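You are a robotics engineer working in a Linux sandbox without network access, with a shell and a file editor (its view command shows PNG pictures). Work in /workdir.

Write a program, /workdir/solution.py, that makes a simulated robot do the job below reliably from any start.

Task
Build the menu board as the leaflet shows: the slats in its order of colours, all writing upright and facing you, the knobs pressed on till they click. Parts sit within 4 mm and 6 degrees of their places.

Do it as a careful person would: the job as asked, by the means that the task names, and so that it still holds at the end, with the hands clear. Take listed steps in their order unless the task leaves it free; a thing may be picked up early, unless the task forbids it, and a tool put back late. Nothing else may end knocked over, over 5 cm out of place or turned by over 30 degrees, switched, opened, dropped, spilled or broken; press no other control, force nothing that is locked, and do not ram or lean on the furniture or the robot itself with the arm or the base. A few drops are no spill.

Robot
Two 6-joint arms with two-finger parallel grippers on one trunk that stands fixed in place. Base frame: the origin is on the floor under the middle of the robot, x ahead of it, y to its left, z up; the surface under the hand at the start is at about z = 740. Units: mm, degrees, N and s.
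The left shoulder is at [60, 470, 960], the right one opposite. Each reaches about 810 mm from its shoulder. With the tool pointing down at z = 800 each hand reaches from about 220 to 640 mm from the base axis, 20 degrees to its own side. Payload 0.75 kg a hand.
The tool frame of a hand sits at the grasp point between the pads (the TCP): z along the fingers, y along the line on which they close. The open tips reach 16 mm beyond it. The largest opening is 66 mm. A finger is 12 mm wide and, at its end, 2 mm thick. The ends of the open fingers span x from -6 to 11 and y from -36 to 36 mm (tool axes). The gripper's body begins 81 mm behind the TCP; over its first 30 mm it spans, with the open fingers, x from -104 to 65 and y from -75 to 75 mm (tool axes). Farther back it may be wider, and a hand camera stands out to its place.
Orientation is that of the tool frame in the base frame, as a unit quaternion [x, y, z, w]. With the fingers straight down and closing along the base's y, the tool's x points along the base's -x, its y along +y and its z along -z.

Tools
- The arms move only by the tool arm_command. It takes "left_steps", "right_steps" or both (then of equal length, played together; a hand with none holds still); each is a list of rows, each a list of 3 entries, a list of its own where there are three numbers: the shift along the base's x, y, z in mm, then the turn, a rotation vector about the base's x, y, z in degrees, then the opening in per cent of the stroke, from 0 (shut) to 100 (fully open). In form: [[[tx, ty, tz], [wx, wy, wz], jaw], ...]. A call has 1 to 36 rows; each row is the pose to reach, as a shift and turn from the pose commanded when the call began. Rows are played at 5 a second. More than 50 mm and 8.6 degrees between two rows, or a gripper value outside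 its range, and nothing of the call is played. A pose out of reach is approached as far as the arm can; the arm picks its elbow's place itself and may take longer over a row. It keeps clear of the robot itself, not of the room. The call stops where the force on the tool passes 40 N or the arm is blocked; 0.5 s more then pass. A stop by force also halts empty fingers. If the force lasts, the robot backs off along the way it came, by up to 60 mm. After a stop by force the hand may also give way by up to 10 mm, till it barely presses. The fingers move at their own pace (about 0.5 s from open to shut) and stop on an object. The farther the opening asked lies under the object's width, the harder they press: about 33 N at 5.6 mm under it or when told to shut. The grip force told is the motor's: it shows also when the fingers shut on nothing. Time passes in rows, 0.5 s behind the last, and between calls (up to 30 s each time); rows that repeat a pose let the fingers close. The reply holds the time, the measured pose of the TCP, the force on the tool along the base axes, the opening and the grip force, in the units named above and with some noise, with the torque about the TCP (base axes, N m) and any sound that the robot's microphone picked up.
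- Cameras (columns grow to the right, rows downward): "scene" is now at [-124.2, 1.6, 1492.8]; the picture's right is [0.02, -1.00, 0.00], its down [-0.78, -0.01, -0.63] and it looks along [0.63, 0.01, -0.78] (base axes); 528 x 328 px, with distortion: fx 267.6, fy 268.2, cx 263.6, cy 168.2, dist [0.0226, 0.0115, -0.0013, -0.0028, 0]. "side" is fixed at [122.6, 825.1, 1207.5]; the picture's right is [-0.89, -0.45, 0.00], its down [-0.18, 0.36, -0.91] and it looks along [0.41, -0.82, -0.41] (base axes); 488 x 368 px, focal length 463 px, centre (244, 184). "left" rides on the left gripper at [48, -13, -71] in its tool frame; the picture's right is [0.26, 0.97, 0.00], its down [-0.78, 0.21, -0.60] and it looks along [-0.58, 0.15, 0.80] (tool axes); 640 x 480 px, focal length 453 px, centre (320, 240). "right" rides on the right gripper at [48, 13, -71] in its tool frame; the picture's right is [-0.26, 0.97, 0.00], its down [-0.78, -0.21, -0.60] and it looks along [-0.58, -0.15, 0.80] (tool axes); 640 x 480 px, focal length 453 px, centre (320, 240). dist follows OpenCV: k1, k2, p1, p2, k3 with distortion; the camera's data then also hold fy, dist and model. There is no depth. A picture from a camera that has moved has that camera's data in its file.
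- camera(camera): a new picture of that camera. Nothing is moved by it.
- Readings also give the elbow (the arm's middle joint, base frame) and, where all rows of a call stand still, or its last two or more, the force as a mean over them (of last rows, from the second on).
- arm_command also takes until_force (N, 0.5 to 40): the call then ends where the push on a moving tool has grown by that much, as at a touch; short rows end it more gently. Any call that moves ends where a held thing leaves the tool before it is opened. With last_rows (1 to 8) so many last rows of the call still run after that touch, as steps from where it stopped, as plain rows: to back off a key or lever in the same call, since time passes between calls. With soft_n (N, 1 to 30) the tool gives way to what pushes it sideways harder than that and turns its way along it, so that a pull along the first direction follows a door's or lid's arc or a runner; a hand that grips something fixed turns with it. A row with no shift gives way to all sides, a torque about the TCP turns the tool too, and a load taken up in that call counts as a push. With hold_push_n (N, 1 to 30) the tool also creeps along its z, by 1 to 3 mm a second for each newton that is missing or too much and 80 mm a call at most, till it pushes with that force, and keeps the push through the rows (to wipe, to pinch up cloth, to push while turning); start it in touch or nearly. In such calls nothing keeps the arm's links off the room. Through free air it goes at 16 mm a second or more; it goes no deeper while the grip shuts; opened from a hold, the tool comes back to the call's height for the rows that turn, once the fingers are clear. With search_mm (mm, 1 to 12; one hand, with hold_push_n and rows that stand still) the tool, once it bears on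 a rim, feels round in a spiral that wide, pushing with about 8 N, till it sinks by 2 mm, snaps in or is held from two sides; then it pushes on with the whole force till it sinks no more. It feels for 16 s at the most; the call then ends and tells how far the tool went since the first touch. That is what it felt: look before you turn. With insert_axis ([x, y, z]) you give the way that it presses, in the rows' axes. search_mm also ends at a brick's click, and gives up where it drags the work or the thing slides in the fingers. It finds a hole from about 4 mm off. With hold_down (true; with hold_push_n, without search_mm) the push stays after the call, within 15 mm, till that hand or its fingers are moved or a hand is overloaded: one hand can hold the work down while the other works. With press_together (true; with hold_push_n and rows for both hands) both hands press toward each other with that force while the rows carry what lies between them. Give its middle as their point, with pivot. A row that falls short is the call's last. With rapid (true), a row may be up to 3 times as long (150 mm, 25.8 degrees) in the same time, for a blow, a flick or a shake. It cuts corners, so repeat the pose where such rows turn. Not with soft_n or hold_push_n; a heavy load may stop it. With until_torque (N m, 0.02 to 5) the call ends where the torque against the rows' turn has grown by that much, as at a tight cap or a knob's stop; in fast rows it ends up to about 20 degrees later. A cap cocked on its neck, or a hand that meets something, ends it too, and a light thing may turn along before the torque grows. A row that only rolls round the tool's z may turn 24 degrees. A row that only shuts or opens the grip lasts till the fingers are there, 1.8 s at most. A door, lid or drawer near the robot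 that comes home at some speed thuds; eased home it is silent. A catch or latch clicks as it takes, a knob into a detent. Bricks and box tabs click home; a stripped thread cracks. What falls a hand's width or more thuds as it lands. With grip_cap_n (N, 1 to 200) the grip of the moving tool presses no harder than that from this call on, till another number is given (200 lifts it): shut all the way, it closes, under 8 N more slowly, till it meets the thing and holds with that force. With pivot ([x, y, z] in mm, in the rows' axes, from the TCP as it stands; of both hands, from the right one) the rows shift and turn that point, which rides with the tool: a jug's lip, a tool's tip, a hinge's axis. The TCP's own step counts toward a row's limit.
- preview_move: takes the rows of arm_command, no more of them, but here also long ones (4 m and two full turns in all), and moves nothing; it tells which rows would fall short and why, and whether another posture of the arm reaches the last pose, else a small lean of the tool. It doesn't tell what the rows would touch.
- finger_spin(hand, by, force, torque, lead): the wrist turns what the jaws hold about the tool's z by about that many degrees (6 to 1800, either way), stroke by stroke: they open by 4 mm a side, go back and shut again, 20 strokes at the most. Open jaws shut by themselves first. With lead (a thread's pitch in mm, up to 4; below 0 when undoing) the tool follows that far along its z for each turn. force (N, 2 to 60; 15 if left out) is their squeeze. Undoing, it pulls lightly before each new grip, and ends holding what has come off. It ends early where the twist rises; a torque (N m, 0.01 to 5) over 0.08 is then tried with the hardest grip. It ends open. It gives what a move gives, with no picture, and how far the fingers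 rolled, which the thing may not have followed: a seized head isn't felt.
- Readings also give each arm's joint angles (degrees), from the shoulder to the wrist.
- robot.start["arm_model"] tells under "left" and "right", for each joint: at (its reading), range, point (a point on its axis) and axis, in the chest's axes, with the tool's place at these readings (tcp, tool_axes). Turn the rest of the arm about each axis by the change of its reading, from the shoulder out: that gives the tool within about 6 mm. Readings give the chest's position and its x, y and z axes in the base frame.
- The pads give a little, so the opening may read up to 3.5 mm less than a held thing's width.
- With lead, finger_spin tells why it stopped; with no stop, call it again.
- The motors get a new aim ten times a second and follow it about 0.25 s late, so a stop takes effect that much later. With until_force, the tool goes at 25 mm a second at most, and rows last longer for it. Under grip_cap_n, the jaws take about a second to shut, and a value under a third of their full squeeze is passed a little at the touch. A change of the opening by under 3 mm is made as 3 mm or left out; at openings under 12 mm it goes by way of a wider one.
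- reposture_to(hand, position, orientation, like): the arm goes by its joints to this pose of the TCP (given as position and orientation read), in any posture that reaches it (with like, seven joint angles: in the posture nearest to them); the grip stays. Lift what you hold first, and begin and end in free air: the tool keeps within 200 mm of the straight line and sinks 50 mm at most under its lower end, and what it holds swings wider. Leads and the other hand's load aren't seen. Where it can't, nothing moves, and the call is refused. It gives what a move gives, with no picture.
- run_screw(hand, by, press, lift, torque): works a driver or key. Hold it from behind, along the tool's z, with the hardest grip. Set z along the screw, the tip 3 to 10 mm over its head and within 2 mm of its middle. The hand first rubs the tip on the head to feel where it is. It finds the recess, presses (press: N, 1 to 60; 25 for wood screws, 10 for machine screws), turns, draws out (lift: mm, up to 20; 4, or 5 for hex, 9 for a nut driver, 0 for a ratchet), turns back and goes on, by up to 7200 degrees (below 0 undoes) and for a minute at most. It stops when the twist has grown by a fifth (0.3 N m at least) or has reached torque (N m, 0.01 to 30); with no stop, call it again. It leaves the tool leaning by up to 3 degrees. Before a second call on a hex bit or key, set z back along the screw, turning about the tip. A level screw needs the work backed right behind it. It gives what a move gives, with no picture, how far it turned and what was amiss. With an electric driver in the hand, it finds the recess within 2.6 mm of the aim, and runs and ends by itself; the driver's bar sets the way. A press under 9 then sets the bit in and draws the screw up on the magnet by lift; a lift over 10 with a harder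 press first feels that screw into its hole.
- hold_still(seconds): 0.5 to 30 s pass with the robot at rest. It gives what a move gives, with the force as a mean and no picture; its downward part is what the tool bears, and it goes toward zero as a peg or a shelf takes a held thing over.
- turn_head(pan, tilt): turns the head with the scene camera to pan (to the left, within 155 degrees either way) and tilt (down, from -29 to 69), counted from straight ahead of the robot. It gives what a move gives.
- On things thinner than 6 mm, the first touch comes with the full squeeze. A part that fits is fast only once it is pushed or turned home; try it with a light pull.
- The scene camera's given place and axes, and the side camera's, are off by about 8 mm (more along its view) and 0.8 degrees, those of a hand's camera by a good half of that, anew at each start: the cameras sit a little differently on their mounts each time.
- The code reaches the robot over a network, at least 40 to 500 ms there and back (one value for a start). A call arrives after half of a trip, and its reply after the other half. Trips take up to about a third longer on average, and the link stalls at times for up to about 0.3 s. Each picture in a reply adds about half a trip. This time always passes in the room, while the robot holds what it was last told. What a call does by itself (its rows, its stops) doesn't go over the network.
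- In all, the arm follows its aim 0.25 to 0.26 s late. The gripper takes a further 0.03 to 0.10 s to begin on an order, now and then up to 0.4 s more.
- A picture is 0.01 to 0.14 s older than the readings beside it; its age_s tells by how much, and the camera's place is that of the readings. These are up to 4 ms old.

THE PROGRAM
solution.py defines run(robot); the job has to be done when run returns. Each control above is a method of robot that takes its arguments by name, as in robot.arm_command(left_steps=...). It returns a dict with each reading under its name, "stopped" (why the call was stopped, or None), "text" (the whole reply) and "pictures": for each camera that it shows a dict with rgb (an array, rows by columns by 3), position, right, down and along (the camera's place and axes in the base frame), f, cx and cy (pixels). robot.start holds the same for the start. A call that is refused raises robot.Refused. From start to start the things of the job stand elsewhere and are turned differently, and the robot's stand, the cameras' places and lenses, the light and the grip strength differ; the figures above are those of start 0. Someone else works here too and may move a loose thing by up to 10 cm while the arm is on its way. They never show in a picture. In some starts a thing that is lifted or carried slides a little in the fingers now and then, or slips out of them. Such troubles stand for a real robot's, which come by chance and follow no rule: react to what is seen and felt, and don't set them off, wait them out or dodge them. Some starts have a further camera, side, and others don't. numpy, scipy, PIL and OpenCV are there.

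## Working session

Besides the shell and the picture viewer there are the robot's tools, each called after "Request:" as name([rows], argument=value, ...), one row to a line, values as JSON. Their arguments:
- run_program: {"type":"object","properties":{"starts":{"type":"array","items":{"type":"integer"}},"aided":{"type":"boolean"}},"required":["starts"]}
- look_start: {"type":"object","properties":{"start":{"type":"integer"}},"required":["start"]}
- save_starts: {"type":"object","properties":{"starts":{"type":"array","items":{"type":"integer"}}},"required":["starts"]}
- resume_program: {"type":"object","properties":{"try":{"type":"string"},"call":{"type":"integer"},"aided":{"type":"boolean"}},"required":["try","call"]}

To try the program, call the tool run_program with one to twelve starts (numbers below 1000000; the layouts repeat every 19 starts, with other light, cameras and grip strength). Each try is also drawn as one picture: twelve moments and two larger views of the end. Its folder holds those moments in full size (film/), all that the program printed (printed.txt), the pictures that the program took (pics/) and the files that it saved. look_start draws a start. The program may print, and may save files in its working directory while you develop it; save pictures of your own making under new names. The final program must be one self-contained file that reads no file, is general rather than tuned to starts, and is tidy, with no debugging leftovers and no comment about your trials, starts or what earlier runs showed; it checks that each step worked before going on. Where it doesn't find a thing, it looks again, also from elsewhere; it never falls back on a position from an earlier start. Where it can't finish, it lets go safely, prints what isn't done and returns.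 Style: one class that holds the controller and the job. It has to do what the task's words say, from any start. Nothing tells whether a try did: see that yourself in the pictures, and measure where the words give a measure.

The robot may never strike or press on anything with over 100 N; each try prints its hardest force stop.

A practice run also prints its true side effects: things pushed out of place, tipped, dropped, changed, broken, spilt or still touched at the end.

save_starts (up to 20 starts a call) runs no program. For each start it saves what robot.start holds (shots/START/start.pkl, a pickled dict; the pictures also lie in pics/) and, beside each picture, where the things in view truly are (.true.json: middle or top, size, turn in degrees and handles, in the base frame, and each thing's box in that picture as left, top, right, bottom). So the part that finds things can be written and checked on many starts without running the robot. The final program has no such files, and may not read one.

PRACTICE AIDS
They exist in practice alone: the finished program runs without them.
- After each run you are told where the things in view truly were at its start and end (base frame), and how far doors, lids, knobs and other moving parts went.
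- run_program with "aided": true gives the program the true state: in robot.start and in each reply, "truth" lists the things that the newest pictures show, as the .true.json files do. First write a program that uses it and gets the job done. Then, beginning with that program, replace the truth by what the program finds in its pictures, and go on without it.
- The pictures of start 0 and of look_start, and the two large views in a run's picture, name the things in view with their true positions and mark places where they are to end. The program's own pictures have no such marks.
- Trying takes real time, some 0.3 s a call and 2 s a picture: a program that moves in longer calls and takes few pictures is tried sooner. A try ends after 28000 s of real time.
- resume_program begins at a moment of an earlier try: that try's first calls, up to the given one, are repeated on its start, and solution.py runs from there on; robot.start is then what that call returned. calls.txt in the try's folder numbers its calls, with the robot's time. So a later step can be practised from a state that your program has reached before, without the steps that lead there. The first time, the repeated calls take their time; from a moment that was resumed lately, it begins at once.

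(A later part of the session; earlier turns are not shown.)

```bash
cd /workdir; cat src/c_find.py
```

```text
    # ------------------------------------------------------------ finding

    def make_things(self):
        """Everything that the job needs. A thing joins self.things when it has been found."""
        def loose(kind):
            return self.add(kind, None, frame(TABLE * Z) @ turn(Z, -np.pi / 2) @ standing(kind), spread(0, 0), TINTED)
        self.leaflet, self.foot, self.rail = (loose(kind) for kind in ("leaflet", "foot", "rail"))
        self.knobs = [loose("knob") for _ in HOLES]
        self.racks = {kind: loose(kind + " rack") for kind in ("dish", "post", "price")}
        self.posts = [self.add("post", self.racks["post"], frame((0, y, 99)), spread((1, 1, 0.1), (0.3, 0.3, 1.5))) for y in (-80, 0, 80)]
        self.slats = [self.add(kind, self.racks[kind], frame((0, y, 21)), spread((2, 0.7, 0.2), (0.7, 0.1, 0.5)), TINTED)
                      for kind in ("dish", "price") for y in SLOTS]
        self.loose = [self.leaflet, *self.racks.values(), self.foot, self.rail, *self.knobs]
        self.unsearched, self.order = np.ones(len(self.PATCHES)), None

    def group(self, thing):
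        """The thing and what it holds."""
        return [thing] + [part for part in (*self.posts, *self.slats, self.rail, *self.knobs) if part.parent is thing]

    def forget(self, thing):
        self.things, thing.sure = [other for other in self.things if other not in self.group(thing)], False

    def placed(self, things):
        return [(body, T) for thing, T in zip(things, map(self.where, things)) for body in thing.solids]

    def shown(self, view, points, reach=1.0):
        """Which points lie in the picture with nothing before them."""
        eye, shown = view.T[:3, 3], in_picture(view, *project(view, points))
        shown[shown] = cast(eye, points[shown] - eye, self.placed(self.things + view.fingers))[0] > reach
        shown[shown] = ~self.hidden_by_robot(view, points[shown])
        return shown

    def find(self, thing, view, spots):
        """Searches the picture for a thing that stands on one of these spots."""
        group, rest, small = self.group(thing), standing(thing.kind), thing.kind == "knob"
        placed = [(body, rest @ inv(self.where(thing)) @ T) for body, T in self.placed(group)]
        spots = spots[self.shown(view, spots + rest[:3, 3])]
        if len(spots):
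            paint = pixels_at(view, cv2.dilate(view.maps[DARK if small else TINTED], np.ones((3 if small else int(3 * view.spacing),) * 2)), spots + rest[:3, 3])
            spots = spots[paint - (np.quantile(paint, 0.3) if small else 0) > 0.6]
        if not len(spots):
            return False
        swing = {"knob": 0, "leaflet": 30, "foot": 90, "rail": 90}.get(thing.kind, 60)
        turns = heading(self.where(thing)) + np.arange(-swing, swing + 1, 6) * DEG
        scores, guesses = scan(view, placed, spots, turns, 6), [(0, None)]
        for _ in range(7):
            i, k = np.unravel_index(scores.argmax(), scores.shape)
            near, fine = spots[i] + grid(range(-8, 9, 2), range(-8, 9, 2), 0), turns[k] + np.arange(-4.5, -4 if small else 5, 1.5) * DEG
            score = scan(view, placed, near, fine, 2.5)
            T = frame(near[score.max(1).argmax()], rot(fine[score.max(0).argmax()] * Z))
            if self.shown(view, apply(T @ rest, [0 * Z]), 1.01).all():
                guesses.append((score.max(), T))
            scores[np.linalg.norm(spots - spots[i], axis=1) < 25] = -1
        score, T = max(guesses, key=lambda guess: guess[0])
        print("GUESS", thing.kind, np.sort(np.round([g[0] for g in guesses], 2))[::-1][:4], score and T[:2, 3], score and round(heading(T) / DEG))
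        if score < (0.88 if small else 0.55):
            return False
        self.attach(thing, None, T @ rest, spread(0, 0))
        self.loosen(thing, spread((60, 60, 0.1), (0.05, 0.05, 0.1 if small else 12)), T)
        if thing is self.leaflet:
            self.loosen(thing, spread((0, 0, 3), (2, 0.3, 0)))
        self.things += group
        edges = self.expected_edges(view, group, self.x)
        A = np.einsum("ni,nij->nj", edges.normal, self.predict(view, group, edges, self.x)[1])
        self.P = np.linalg.solve(np.eye(len(self.x)) + self.P @ A.T @ A * (view.spacing * len(A) + 1) ** -1 * 8, self.P)
        return True

    def tell_ends(self, thing, view):
        """Turns the estimate of the foot or the rail round if its middle hole shows on the other side."""
        T, top = self.where(thing), STANDS[thing.kind] + 0.1
        spots = [apply(T, grid((x - 2, x, x + 2), (-2, 0, 2), top)) for x in (HOLES[1], -HOLES[1])]
        if self.saw(view, thing) and self.shown(view, np.vstack(spots), 0.995).all():
            here, there = (pixels_at(view, view.maps[DARK], points).mean() for points in spots)
            if there > here + 0.4:
                half, slot = np.array([-1, -1, 1, -1, -1, 1]), thing.slot
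                thing.pose = thing.pose @ turn(Z, np.pi)
                self.x[slot] *= half
                self.P[slot] *= half[:, None]
                self.P[:, slot] *= half
            return abs(there - here) > 0.4
        return False

    def colours_at(self, view, patches):
        """The slats' four colours in the order that best explains four patches of points, and its lead over the next best."""
        strength = np.array([pixels_at(view, view.maps, points).sum(1) / max(len(points), 5) for points in patches])
        second, best = sorted((strength[range(4), order].sum(), order) for order in itertools.permutations(COLOURS))[-2:]
        return best[1], best[0] - second[0]

    def tell_colours(self, rack, view):
        slats = self.group(rack)[1:]
        patches = [apply(self.where(slat), np.linspace(-0.9, 0.9, 15)[:, None] * slat.solids[0].half * X + 14 * Z) for slat in slats]
        order, lead = self.colours_at(view, [points[self.shown(view, points, 0.97)] for points in patches])
        print("COLOURS", order, round(lead, 2))
        for thing, paint in zip([rack] + slats, (WOOD, *order)) if lead > 0.8 else ():
            thing.paint, thing.solids = paint, shape(thing.kind, paint)
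        return lead > 0.8

    def read_leaflet(self, view):
        bands = [apply(self.where(self.leaflet), band) for band in BANDS]
        self.order, lead = self.colours_at(view, [points[self.shown(view, points, 0.98)] for points in bands])
        print("ORDER", self.order, round(lead, 2))
        return lead > 0.7

    def confirm(self, thing, view):
        """Whether a hand's picture bears a find out, and shows what else has to be known of it."""
        if thing.kind == "post rack":
            return all(self.saw(view, member) for member in self.group(thing)[1:] or [thing])
        if not self.saw(view, thing):
            return False
        if thing is self.leaflet:
            return self.read_leaflet(view)
        if thing.kind in ("foot", "rail") and len(self.group(thing)) == 1:
            return self.tell_ends(thing, view)
        return thing.kind not in ("dish rack", "price rack") or thing.paint == WOOD or self.tell_colours(thing, view)

    def landmarks(self, thing):
        """The points of a thing that a good view shows."""
        if thing is self.leaflet:
            return apply(self.where(thing), [*BANDS[0][::5], *BANDS[3][::5], (-90, -1, 0), (0, -1, 0), (90, -1, 0)])
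        points = corners_of(thing.solids)[1::2]
        return apply(self.where(thing), np.vstack([points, [(x, 0, points[0, 2]) for x in (-45, 45)]]) if thing.kind in ("foot", "rail") else points)

    def view_of(self, points, distance, hands=None, margin=25, low=40):
        """Brings a free hand's camera to where it sees the points, and studies its picture."""
        for hand in hands or sorted(self.hands, key=lambda hand: np.linalg.norm(hand.shoulder[:3, 3] - points.mean(0))):
            self.park(self.other(hand))
            for q in itertools.chain.from_iterable(self.viewpoints(hand, points, distance * k, margin, low)[:2] for k in (1, 1.4, 1.9)):
                try:
                    path = self.route(hand, q, margin)
                except Failed:
                    continue
                self.follow(hand, path[(len(path) - 1) % 3::3])
                hand.visited.append(q)
                view = self.picture(hand)
                if len(hand.visited) < 3:
                    self.match(view, view.fingers)
                return self.study(view)
        return self.study(self.picture())

    def take_in(self, view):
        """Looks in a picture for all that is missing, and confirms earlier finds."""
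        for thing in self.loose:
            if thing not in self.things and self.find(thing, view, self.SPOTS) and view.hand:
                self.match(view, self.group(thing))
            if thing in self.things and view.hand and not thing.sure:
                thing.sure = self.confirm(thing, view)
        self.unsearched[self.shown(view, self.PATCHES)] *= 0.05 if view.hand else 0.2

    SPOTS, PATCHES = grid(range(170, 880, 6), range(-590, 560, 6)), grid(range(200, 720, 20), range(-560, 520, 20), TABLE + 13)

    def take_stock(self):
        """Looks on, from elsewhere each time, till every loose thing has been found and confirmed."""
        misses = dict.fromkeys(self.loose, 0)
        for _ in range(30):
            doubtful = next((thing for thing in self.loose if thing in self.things and not thing.sure), None)
            if doubtful:
                view = self.view_of(self.landmarks(doubtful), 170 if doubtful.kind == "knob" else 280)
                self.take_in(view)
                misses[doubtful] += 1
                if not doubtful.sure and misses[doubtful] % (1 if doubtful.kind == "knob" else 3) == 0:
                    self.forget(doubtful)
                    self.take_in(view)
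            elif all(thing.sure for thing in self.loose):
                return
            else:
                near = cdist(self.PATCHES, self.PATCHES) < 110
                weight = self.unsearched * (self.room_at(self.PATCHES, self.things) > 8)
                chosen = near[(near @ weight).argmax()]
                self.unsearched[chosen] *= 0.6
                self.take_in(self.view_of(self.PATCHES[chosen & (weight >= weight[chosen].mean())], 300, low=55))
        raise Failed("not found: " + ", ".join(thing.kind for thing in self.loose if not thing.sure))

    def survey(self):
        """Finds everything from the head, then views it with each hand from several sides, which also calibrates the arms."""
        for hand in self.hands:
            self.take_command(hand)
            self.match(self.picture(hand), [hand.tool])
        for hand in self.hands:
            self.park(hand)
        self.take_in(self.picture())
        for hand in self.hands:
            for k in range(6):
                large = [thing for thing in (*self.racks.values(), self.foot, self.rail) if thing in self.things]
                large.sort(key=lambda thing: hand.side * self.where(thing)[1, 3])
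                if k >= 2 and self.racks["post"] in self.things:
                    hand.floor = TABLE
                points = self.landmarks(large[k % min(len(large), 3)]) if large else self.PATCHES[self.PATCHES[:, 1] * hand.side < 0]
                self.take_in(self.view_of(points, 350 if k < 2 else 260, [hand], 30, 55 if k < 2 else 45))
        self.take_stock()
        for hand in self.hands:
            hand.floor = TABLE
```

```bash
cd /workdir; cat src/d_move.py
```

```text
    # ------------------------------------------------------------ planning

    def other(self, hand):
        return self.left if hand is self.right else self.right

    def joints(self, hand, T):
        """The joint readings at which the tool truly is at the frames T."""
        error, wander = self.x[hand.arm.slot], self.x[hand.tool.slot]
        q = inverse(inv(self.where(hand.base)) @ T @ inv(frame(wander[:3], rot(wander[3:]))), error[12:])
        true = q - error[:6] - error[6:12] * weight_levers(q)
        true[q[:, 2] < CROOK + 0.05, 2] = 0
        return true

    def arm_balls(self, hand, q, gap=None):
        """Balls round the gripper, the forearm and the upper arm, for joint readings (n, 6)."""
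        error, base = self.x[hand.arm.slot], self.where(hand.base)
        tool, points, _ = forward(q + error[:6] + error[6:12] * weight_levers(q + error[:6]), error[12:])
        shoulder, elbow, wrist = np.moveaxis(apply(base, points[:, 1:4]), 1, 0)
        links = np.concatenate([np.linspace(shoulder, elbow, 6, axis=1), np.linspace(elbow, wrist, 9, axis=1)], 1)
        gripper = carried(base @ tool, gripper_balls(hand.gap if gap is None else gap, hand.side))
        return np.concatenate([gripper, np.pad(links, ((0, 0), (0, 0), (0, 1)), constant_values=42)], 1)

    def room_at(self, centres, things, radii=0.0):
        """How far (at most 60 mm) balls are from the nearest of the things."""
        gaps = np.full(len(centres), 60.0) + radii
        for thing in things:
            local, corners = apply(inv(self.where(thing)), centres), corners_of(thing.solids)
            near = np.flatnonzero(np.maximum(corners[0] - local, local - corners[-1]).max(1) < gaps)
            for body in thing.solids if len(near) else ():
                outside = np.abs(local[near] - body.middle) - body.half
                gaps[near] = np.minimum(gaps[near], np.linalg.norm(np.maximum(outside, 0), axis=1) + np.minimum(outside.max(1), 0))
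        return gaps - radii

    def clearance(self, hand, q, gap=None, ignore=(), laden=True, alone=False):
        """The room in mm (at most 60) that is left round the arm and its load, for joint readings (n, 6)."""
        balls = self.arm_balls(hand, q, gap)
        own = np.linalg.norm(balls[:, :-15, None, :3] - balls[:, None, -9:-2, :3], axis=-1) - balls[:, :-15, None, 3]
        room = np.where(own.min((1, 2)) < 32, -1.0, 60.0)
        if hand.load and laden:
            error = self.x[hand.arm.slot]
            tool = self.where(hand.base) @ forward(q + error[:6] + error[6:12] * weight_levers(q + error[:6]), error[12:])[0]
            balls = np.concatenate([carried(tool @ inv(self.where(hand.tool)) @ self.where(hand.load), thing_balls(hand.load.solids)), balls], 1)
        centres, radii = balls[:, :-15, :3], balls[0, :-15, 3]
        stand = (np.abs(centres - self.STAND.middle) - self.STAND.half).max(-1)
        room = np.minimum(room, (np.minimum(stand, np.minimum(centres[..., 2] - hand.floor, centres[..., 1] - self.WALL)) - radii).min(1))
        centres, radii = balls[..., :3].reshape(-1, 3), balls[..., 3].ravel()
        gaps = self.room_at(centres, [thing for thing in self.things if thing is not hand.load and thing not in ignore], radii)
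        if not alone:
            theirs = self.arm_balls(self.other(hand), self.other(hand).q[None])[0]
            theirs, big = theirs[theirs[:, 3] > 7], radii > 7
            gaps[big] = np.minimum(gaps[big], (cdist(centres[big], theirs[:, :3]) - theirs[:, 3]).min(1) - radii[big] - 35)
        return np.minimum(room, gaps.reshape(len(q), -1).min(1))

    STAND, WALL = box((-300, 175), (-700, 700), (0, 840), PLAIN), -635.0

    def route(self, hand, goal, margin):
        """Joint readings on a free way to `goal`. Near its ends the way may be as narrow as they are."""
        ends = np.array([hand.q, goal])
        narrow = self.clearance(hand, ends) - 2

        def free(q):
            away = cdist(q * SWEEP, ends * SWEEP)
            return (self.clearance(hand, q) >= np.minimum((narrow + 0.12 * away).min(1), margin)) & ((slack(q) > 0) | (away.min(1) < 60))

        def line(a, b):
            return np.linspace(a, b, int(np.linalg.norm((b - a) * SWEEP) / 16) + 2)

        if free(line(*ends)).all():
            return line(*ends)[1:]
        tools = hand.shoulder @ forward(ends)[0]
        for count in (60, 250):
            raised = [inverse(inv(hand.shoulder) @ frame(height * Z) @ tools) for height in (25, 50, 90, 150, 220)]
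            scattered = ends[0] + self.random.uniform(-0.1, 1.1, (count, 1)) * (ends[1] - ends[0]) + self.random.normal(
                (0, -0.25, 0, 0, 0, 0), np.array([0.2, 0.25, 0.3, 0.25, 0.3, 0.3]) * (count / 60) ** 0.4, (count, 6))
            nodes = np.vstack(raised + [scattered])
            nodes = np.vstack([ends, nodes[free(nodes)]])
            cost, checked = cdist(nodes * SWEEP, nodes * SWEEP) ** 1.05 + 15, {}
            while len(checked) < 2 * count:
                distance, before = dijkstra(cost, indices=0, return_predecessors=True)
                if np.isinf(distance[1]):
                    break
                way = [1]
                while way[0]:
                    way.insert(0, before[way[0]])
                for a, b in zip(way, way[1:]):
                    if (a, b) not in checked:
                        checked[a, b] = free(line(nodes[a], nodes[b])).all()
                    if not checked[a, b]:
                        cost[a, b] = cost[b, a] = 0
                        break
                else:
                    return np.vstack([line(nodes[a], nodes[b])[1:] for a, b in zip(way, way[1:])])
        raise Failed(f"the {hand.name} arm finds no free way")

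    def viewpoints(self, hand, points, distance, margin, low):
        """Joint readings from which the hand's camera sees the points well, best first, unlike its last ones."""
        n = 5000
        bearing, rise = self.random.uniform(-np.pi, np.pi, n), np.arcsin(self.random.uniform(np.sin(low * DEG), 1, n))
        R = rot(np.outer(bearing, Z)) @ rot(np.outer(np.pi / 2 + rise, Y)) @ rot(np.outer(self.random.uniform(-np.pi, np.pi, n), Z))
        far = distance * self.random.uniform(0.9, 1.4, n)
        cameras = frame(points.mean(0) - far[:, None] * (R @ (0, -0.2, 0.98)), R)
        mount = inv(self.where(hand.tool)) @ self.where(hand.camera)
        q = self.joints(hand, cameras @ inv(mount))
        q, cameras, far = (value[slack(q) > 4 * DEG] for value in (q, cameras, far))
        local = apply(inv(cameras), points)
        fingers = carried(inv(mount), gripper_balls(hand.gap, hand.side))
        shown = (np.abs(local[..., :2]) < local[..., 2:] * (0.64, 0.47)).all(-1) & ~behind_balls(0 * Z, local, fingers[fingers[:, 2] > 25] + (0, 0, 0, 1))
        cost = 0.5 * far / distance + np.linalg.norm((q - hand.q) * SWEEP, axis=1) / 4000
        for earlier in hand.visited[-5:]:
            cost += np.exp(-np.linalg.norm(q - earlier, axis=1) ** 2 / (45 * DEG) ** 2)
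        best = np.argsort(cost - 2 * shown.mean(1))[:150]
        best = best[self.clearance(hand, q[best]) > margin][:50] if len(best) else best
        placed = self.placed(self.things)
        theirs = self.arm_balls(self.other(hand), self.other(hand).q[None])[0]
        for k in best:
            eye = cameras[k, :3, 3]
            shown[k] &= (cast(eye, points - eye, placed)[0] > 1 - 25 / far[k]) & ~behind_balls(eye, points, theirs, 100)
        return q[sorted((k for k in best if shown[k].any()), key=lambda k: cost[k] - 2 * shown[k].mean())]

    # ------------------------------------------------------------ moving

    def take_reading(self, reply):
        self.reading = reply
        for hand in self.hands:
            self.moved_to(hand, self.read_joints(hand))
            hand.gap = reply[hand.name + "_finger_gap"]

    def send(self, hand, frames, **options):
        """Plays commanded tool frames, one to a row."""
        rows = [hand.command]
        for T in frames:
            distance, angle = apart(rows[-1], T)
            rows += list(between(rows[-1], T, np.linspace(0, 1, int(max(distance / 45, angle / (8 * DEG))) + 2)[1:]))
        for first in range(1, len(rows), 36):
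            steps = [[(T - hand.command)[:3, 3].tolist(), (rotvec(T[:3, :3] @ hand.command[:3, :3].T) / DEG).tolist(), hand.jaw] for T in rows[first:first + 36]]
            self.take_reading(self.robot.arm_command(**{hand.name + "_steps": steps}, **options))
            hand.command = rows[first + len(steps) - 1]
            if self.reading["stopped"]:
                hand.command = self.read_pose(hand)
                raise Failed(f"the {hand.name} arm was stopped: {self.reading['stopped']}")

    def take_command(self, hand):
        """Raises the hand a little by a move to a stated pose, so that its commanded pose is known."""
        hand.command = frame(20 * Z) @ self.read_pose(hand)
        self.take_reading(self.robot.reposture_to(hand=hand.name, position=hand.command[:3, 3].tolist(),
                                                  orientation=Rotation.from_matrix(hand.command[:3, :3]).as_quat().tolist()))

    def drag_terms(self, q, way):
        """Each joint trails its command by an offset, by friction against its way, and by its sag."""
        return np.stack([np.ones(6), way, weight_levers(q[None])[0]], 1)

    def follow(self, hand, path, learn=True):
        """Moves through the joint readings `path`, commanding each joint ahead by what it trails."""
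        commands, last, driven = [], hand.q, np.zeros(6, bool)
        for q in path:
            moving = np.abs(q - last) > 0.07 * DEG
            hand.way, last, driven = np.where(moving, np.sign(q - last), hand.way), np.where(moving, q, last), driven | moving
            commands.append(last + (self.drag_terms(q, hand.way) * hand.drag).sum(1))
        self.send(hand, hand.shoulder @ forward(np.array(commands + commands[-1:]))[0])
        for j, terms in enumerate(self.drag_terms(hand.q, hand.way) if learn else ()):
            doubt = hand.drag_doubt[j]
            doubt += np.diag(np.square([0.05, 0.02, 0.02]))
            gain = doubt @ terms / (terms @ doubt @ terms + (0.15 if driven[j] else 0.4) ** 2)
            hand.drag[j] += gain * np.clip(last[j] - hand.q[j], -2 * DEG, 2 * DEG)
            doubt -= np.outer(gain, terms @ doubt)

    def inch(self, hand, point, shift, yaw=0.0):
        """Shifts a point that rides on the tool a little, by the elbow and the wrist alone, which move the finest."""
        _, points, axes = (value[0] for value in forward(hand.q[None] + self.x[hand.arm.slot][:6]))
        motion = np.c_[np.cross(axes, point - apply(self.where(hand.base), points)), axes[:, 2]]
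        change = np.r_[0, 0, np.linalg.solve(motion[2:].T, np.r_[shift, yaw])]
        way = np.where(np.abs(change) > 0.04 * DEG, np.sign(change), hand.way) * (0, 0, 1, 1, 1, 1)
        q = inverse(inv(hand.shoulder) @ hand.command[None]) + change + (way - hand.way) * hand.drag[:, 1] * (1, 1, 0.7, 0.7, 0.7, 0.7)
        hand.way = way
        self.send(hand, hand.shoulder @ forward(q)[0])

    def travel(self, hand, goal, margin=22):
        path = self.route(hand, goal, margin)
        self.follow(hand, path[(len(path) - 1) % 3::3])

    def glide(self, hand, T, step=12, **options):
        """Moves the tool straight to where it truly is at T."""
        now = self.where(hand.tool)
        distance, angle = apart(now, T)
        path = self.joints(hand, between(now, T, np.linspace(0, 1, int(max(distance, 200 * angle) / step) + 2)[1:]))
        if slack(path).min() < -3 * DEG:
            raise Failed(f"the {hand.name} arm can't reach")
        self.follow(hand, path, **options)

    def set_gap(self, hand, gap, **options):
        hand.jaw = float(np.clip(gap / 0.66, 0, 100))
        self.send(hand, [hand.command] * 4, **options)
```

```bash
cd /workdir; cat src/e_hand.py; cat dev/harness.py dev/build.py
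```

```text
    # ------------------------------------------------------------ handling

    def look(self, hand=None):
        return self.study(self.picture(hand))

    def park(self, hand):
        if np.abs(hand.q - PARKED).max() > 6 * DEG:
            self.travel(hand, PARKED)

    def ways_to_fit(self, thing, start, goals):
        """Plans that take the thing from the frame `start` into one of its seats `goals`, best first."""
        pads, width = holds(thing.kind)
        grips, slat = pads @ frame(np.negative(PADS)), thing.paint is not None
        entry = RIM[thing.kind] + TABLE + 15 - BOTTOM[thing.kind] - goals[0][2, 3]
        heights = np.linspace(entry + (55 if slat else 30), 0, 24 if slat else 4)
        needed = heights > entry - 32 if slat else heights >= 0
        options = []
        for hand, (k, goal) in itertools.product(self.hands, enumerate(goals)):
            over = self.joints(hand, (frame(np.outer(heights[needed][[0, -1]], Z))[:, None] @ goal @ grips).reshape(-1, 4, 4)).reshape(2, -1, 6)
            for skew in (0, -4, 4, -8, 8) if thing.kind != "post" else (0,):
                takes = start @ pads @ turn(X, skew * DEG) @ frame(np.negative(PADS))
                q = np.concatenate([[self.joints(hand, frame(lift * Z) @ takes) for lift in (0, 45)], over])
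                cost = strain(q).mean(0) + 3 * abs(skew) + 25 * (2 + takes[:, 2, 2] + (goal @ grips)[:, 2, 2]) + 0.2 * np.abs(pads[:, 0, 3])
                options += [(cost[i], hand, k, i, takes[i], q[:2, i]) for i in np.flatnonzero(slack(q).min(0) > 2 * DEG)]
        plans, columns = [], {}
        for cost, hand, k, i, take, q in sorted(options, key=lambda option: option[0])[:300]:
            if plans and cost > min(plan.cost for plan in plans):
                break
            if (hand.name, k, i) not in columns:
                column = self.joints(hand, frame(np.outer(heights, Z)) @ goals[k] @ grips[i])
                room = self.clearance(hand, column, width + 9, [thing], laden=False, alone=True)
                columns[hand.name, k, i] = np.minimum.accumulate(np.where(slack(column) > 0, room, 0))
            room = columns[hand.name, k, i]
            if room[needed][-1] > 3:
                room_at_start = self.clearance(hand, q, width + 18, laden=False, alone=True).min()
                if room_at_start > 2.5:
                    low = heights[room > 3][-1]
                    plans.append(Record(cost=cost + 0.5 * low + 1.5 * max(7 - room_at_start, 0), hand=hand, goal=k, grip=grips[i],
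                                        take=inv(start) @ take, width=width, entry=entry, top=heights[0], low=low))
        return sorted(plans, key=lambda plan: plan.cost)

    def take(self, thing, plan):
        """Closes the hand on the thing and lifts it."""
        hand = plan.hand
        self.park(self.other(hand))
        self.set_gap(hand, plan.width + 18)
        hover = 65 if thing.kind == "post" else 35
        self.travel(hand, self.joints(hand, (frame((hover + 20) * Z) @ self.where(thing) @ plan.take)[None])[0], 15)
        self.loosen(thing, spread((1.5, 1.5, 0), (0, 0, 0.7)))
        if not self.saw(self.look(hand), thing):
            raise Failed(f"the {thing.kind} isn't where it was")
        for height in (hover - 5, 10, 0):
            self.glide(hand, frame(height * Z) @ self.where(thing) @ plan.take)
        self.set_gap(hand, 0)
        if not -3.5 < hand.gap - plan.width < 2:
            raise Failed(f"the fingers missed the {thing.kind}")
        tool = self.where(hand.tool)
        self.attach(thing, hand.tool, self.squared(inv(tool) @ self.where(thing), plan.grip), spread(0.2, 0.2))
        self.loosen(thing, spread((1, 0.2, 1), (0.2, 1, 0.3)), tool @ frame(PADS))
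        hand.load = thing
        self.glide(hand, frame(45 * Z) @ tool, learn=False)
        self.check_load(hand)

    @staticmethod
    def squared(pose, grip):
        """The pose in the hand that a thing at `pose` takes once the flat pads have centred it."""
        error = frame(np.negative(PADS)) @ pose @ grip @ frame(PADS)
        return frame(PADS) @ frame(error[:3, 3] * (1, 0, 1), rot(rotvec(error[:3, :3]) * Y)) @ frame(np.negative(PADS)) @ inv(grip)

    def check_load(self, hand):
        """Looks how the thing sits in the fingers now."""
        view = self.picture(hand)
        for slide, pivot in ((0.4, 0.7), (3, 4), (7, 10)):
            self.loosen(hand.load, spread((slide, 0.05, slide), (0.05, pivot, 0.05)), self.where(hand.tool) @ frame(PADS))
            if self.saw(self.study(view), hand.load):
                return
        raise Failed(f"the {hand.load.kind} isn't seen in the hand")

    def carry_to(self, hand, T):
        """The tool's frame that brings its load to T."""
        return T @ inv(self.where(hand.load)) @ self.where(hand.tool)

    def feel_way(self, hand, goal, entry, aside):
        """Sinks the load in small steps, kept over its seat; tells whether it went past the rim."""
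        thing, bottom = hand.load, frame(BOTTOM[hand.load.kind] * Z)
        rim = (goal @ bottom)[:3, 3] + (*aside, entry)
        ordered = (self.where(thing) @ bottom)[2, 3] - rim[2]
        for _ in range(16):
            T = self.where(thing) @ bottom
            error = T[:3, 3] - rim
            if error[2] < -3.5 or (ordered < -6 and error[2] < -2.2):
                return True
            if ordered < -7:
                break
            step = 0.6 if 1 < error[2] < 4.5 and np.hypot(*error[:2]) > 0.7 else 2.2
            yaw = 0.0 if thing.kind == "knob" else wrap(heading(goal) - heading(T))
            self.inch(hand, T[:3, 3], (*(-0.65 * error[:2]), -step), 0.6 * yaw)
            ordered = min(ordered, max(error[2], 0) + 2) - step if error[2] > 1.5 else ordered - step
        return False

    def seat(self, plan, place):
        """Brings the load over its place on the foot and lowers it in, trying a little aside where it meets the rim."""
        hand, thing = plan.hand, plan.hand.load

        def over(height):
            return self.carry_to(hand, frame(height * Z) @ self.where(self.foot) @ place)
        self.travel(hand, self.joints(hand, over(plan.top)[None])[0], 15)
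        self.check_load(hand)
        for attempt in range(14):
            if thing.paint is not None and attempt == 0:
                self.glide(hand, over(plan.entry + 43))
            self.glide(hand, over(plan.entry + 16))
            self.check_load(hand)
            self.glide(hand, over(plan.entry + 8))
            aside = self.where(self.foot)[:2, :2] @ (0.6 * np.sqrt(attempt) * np.array([1.3 * np.cos(2.6 * attempt), 0.8 * np.sin(2.6 * attempt)]))
            went_in = self.feel_way(hand, self.where(self.foot) @ place, plan.entry, aside)
            if went_in:
                self.check_load(hand)
                T = inv(self.where(self.foot) @ place) @ self.where(thing)
                if T[2, 2] > np.cos(2.5 * DEG) and T[2, 3] < plan.entry - 1.5:
                    break
            self.glide(hand, frame(22 * Z) @ self.where(hand.tool), learn=False)
            self.check_load(hand)
        else:
            raise Failed(f"the {thing.kind} doesn't go in")
        return over

    def let_go(self, plan, parent, pose, sigma):
        hand = plan.hand
        self.set_gap(hand, plan.width + 9)
        self.attach(hand.load, parent, pose, sigma)
        hand.load = None
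        self.glide(hand, frame(plan.clear * Z) @ self.where(hand.tool), learn=False)


# ================================================================= development harness
import json, pickle, time, sys, os
LOG = open('log.txt', 'w') if __name__ != 'offline' else sys.stdout
say = print
def print(*a, **k):
    say(*a, **k, file=LOG); LOG.flush()
import types
sys.modules['sol'] = types.ModuleType('sol'); sys.modules['sol'].Record = Record; Record.__module__ = 'sol'
np.set_printoptions(precision=2, suppress=True, linewidth=200)


class Spy:
    def __init__(self, robot):
        self._r = robot; self.start = robot.start; self.Refused = robot.Refused; self.n = 0; self.truth = {}; self.last = robot.start

    def __getattr__(self, name):
        f = getattr(self._r, name)
        def call(**k):
            self.n += 1
            r = f(**k)
            if name != 'camera': self.last = r
            if r.get('truth') is not None and name == 'camera': self.truth = r['truth']
            extra = [l for l in r['text'].split('\n') if not l.startswith(('t:', 'left_', 'right_', 'chest', 'head pan', 'truth')) and l.strip() and 'allow a turn' not in l and 'every row is' not in l]
            if extra and name != 'camera': print('   [%d %s]' % (self.n, name), ' | '.join(extra)[:400])
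            return r
        return call


def overlay(m, view, name):
    im = cv2.resize(np.uint8(view.rgb[:, :, ::-1]), None, fx=1 if view.hand else 2, fy=1 if view.hand else 2, interpolation=cv2.INTER_CUBIC)
    k = 1 if view.hand else 2
    things = m.things + view.fingers
    e = m.expected_edges(view, things, m.x)
    if len(e.owner):
        px = project(view, e.points)[0]; off = edge_offsets(view, e, px, np.full(len(px), 3.))
        for p, o in zip(px, off):
            q = ((p + .5) * k - .5) * 16
            cv2.circle(im, (int(q[0]), int(q[1])), 18, (0, 0, 255) if np.isnan(o) else (0, 255, 0) if abs(o) < 1.2 else (255, 0, 255), -1, cv2.LINE_AA, 4)
    cv2.imwrite(name + '.jpg', im)


def from_truth(m, things):
    by = {}
    for t in things: by.setdefault(t['name'], []).append(t)
    T = lambda t: frame(t['centre'], rot(t['yaw'] * DEG * Z))
    flat = spread((3, 3, 0.1), (0.05, 0.05, 1.5))
    m.foot = m.add('foot', None, T(by['menu board foot'][0]), flat); m.rail = m.add('rail', None, T(by['top rail'][0]), flat)
    m.knobs = [m.add('knob', None, T(t), flat) for t in by['post knob']]
    m.posts = [m.add('post', None, T(t), flat) for t in by['grooved post']]
    m.slats = {(n, c): m.add(n, None, T(t), spread((3, 3, 0.2), (0.7, 0.1, 1.5)), c) for n in ('dish', 'price') for t, c in zip(by[n + ' slat'], (YELLOW, BLUE, RED, GREEN))}
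    for n, k in (('dish rack', 'dish slat'), ('price rack', 'price slat'), ('post rack', 'grooved post')):
        c = np.mean([t['centre'] for t in by[k]], 0); c[2] = 740
        m.add(n, None, frame(c, rot(by[k][0]['yaw'] * DEG * Z)), flat)


def show(T):
    return '%s yaw %.1f tilt %.1f' % (T[:3, 3].round(1), heading(T) / DEG, np.arccos(np.clip(T[2, 2], -1, 1)) / DEG)



def checkpoint(m, name):
    d = {k: v for k, v in vars(m).items() if k != 'robot'}
    d['reading'] = {k: v for k, v in d['reading'].items() if k != 'pictures'}
    pickle.dump((m.robot.n, d), open('ck_%s.pkl' % name, 'wb')); print('CHECKPOINT', name, 'call', m.robot.n)


def restore(r, path, cls=None):
    m = (cls or MenuBoard).__new__(cls or MenuBoard); r.n, d = pickle.load(open('/workdir/runs/' + path, 'rb')); vars(m).update(d); m.robot = r
    return m


def corners(m, t):
    p = np.vstack([b.points for b in t.solids]); return apply(m.where(t), np.array(list(itertools.product(*zip(p.min(0), p.max(0))))))


def look(m, h, tag=''):
    v = m.picture(h); m.study(v); overlay(m, v, 'v%03d%s' % (m.robot.n, tag))
    print('  look', m.robot.n, h.name if h else 'scene', tag, [(t.kind, int(v.matched[t][0]), int(v.matched[t][1])) for t in m.things if v.matched.get(t, (0, 0))[1] > 9 and (not m.saw(v, t) or t.parent)])
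    return v


def true_of(m, name, near=None):
    ts = [t for t in m.robot.truth if t['name'] == name]
    if near is not None: ts = sorted(ts, key=lambda t: np.linalg.norm(np.subtract(t['centre'], near)))[:1]
    return [(t['centre'], t['yaw'], t['tilt']) for t in ts]


def calibrate(m, n=6):
    for h in m.hands:
        T = frame(m.read_pose(h)[:3, 3] + 20 * Z, m.read_pose(h)[:3, :3])
        m.take_reading(m.robot.reposture_to(hand=h.name, position=T[:3, 3].tolist(), orientation=Rotation.from_matrix(T[:3, :3]).as_quat().tolist())); h.command = T
        v = m.picture(h); m.match(v, [h.tool])
    for h in m.hands: m.travel(h, PARKED, 40)
    for h in m.hands:
        seen = []
        near = [t for t in m.things if t.kind in (('dish rack', 'foot', 'rail') if h is m.left else ('price rack', 'post rack', 'foot'))]
        for i in range(n):
            Q = m.viewpoints(h, corners(m, near[i % 3]), 330 if i < 3 else 250, 50 if i < 3 else 30, seen, 45)
            m.travel(h, Q[0], 45 if i < 3 else 25); seen.append(Q[0])
            v = m.picture(h)
            if i < 2: m.match(v, [h.tool])
            m.study(v)
        m.travel(h, PARKED)
import sys,glob
parts=sorted(glob.glob('/workdir/src/[a-y]_*.py'))
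s=''.join(open(p).read() for p in parts)
if len(sys.argv)>1: s+=open('/workdir/dev/harness.py').read()+open(sys.argv[1]).read()
else: s+=open('/workdir/src/z_run.py').read()
compile(s,'solution.py','exec')
open('/workdir/solution.py','w').write(s)
print(len(s.split('\n')),'lines')
```

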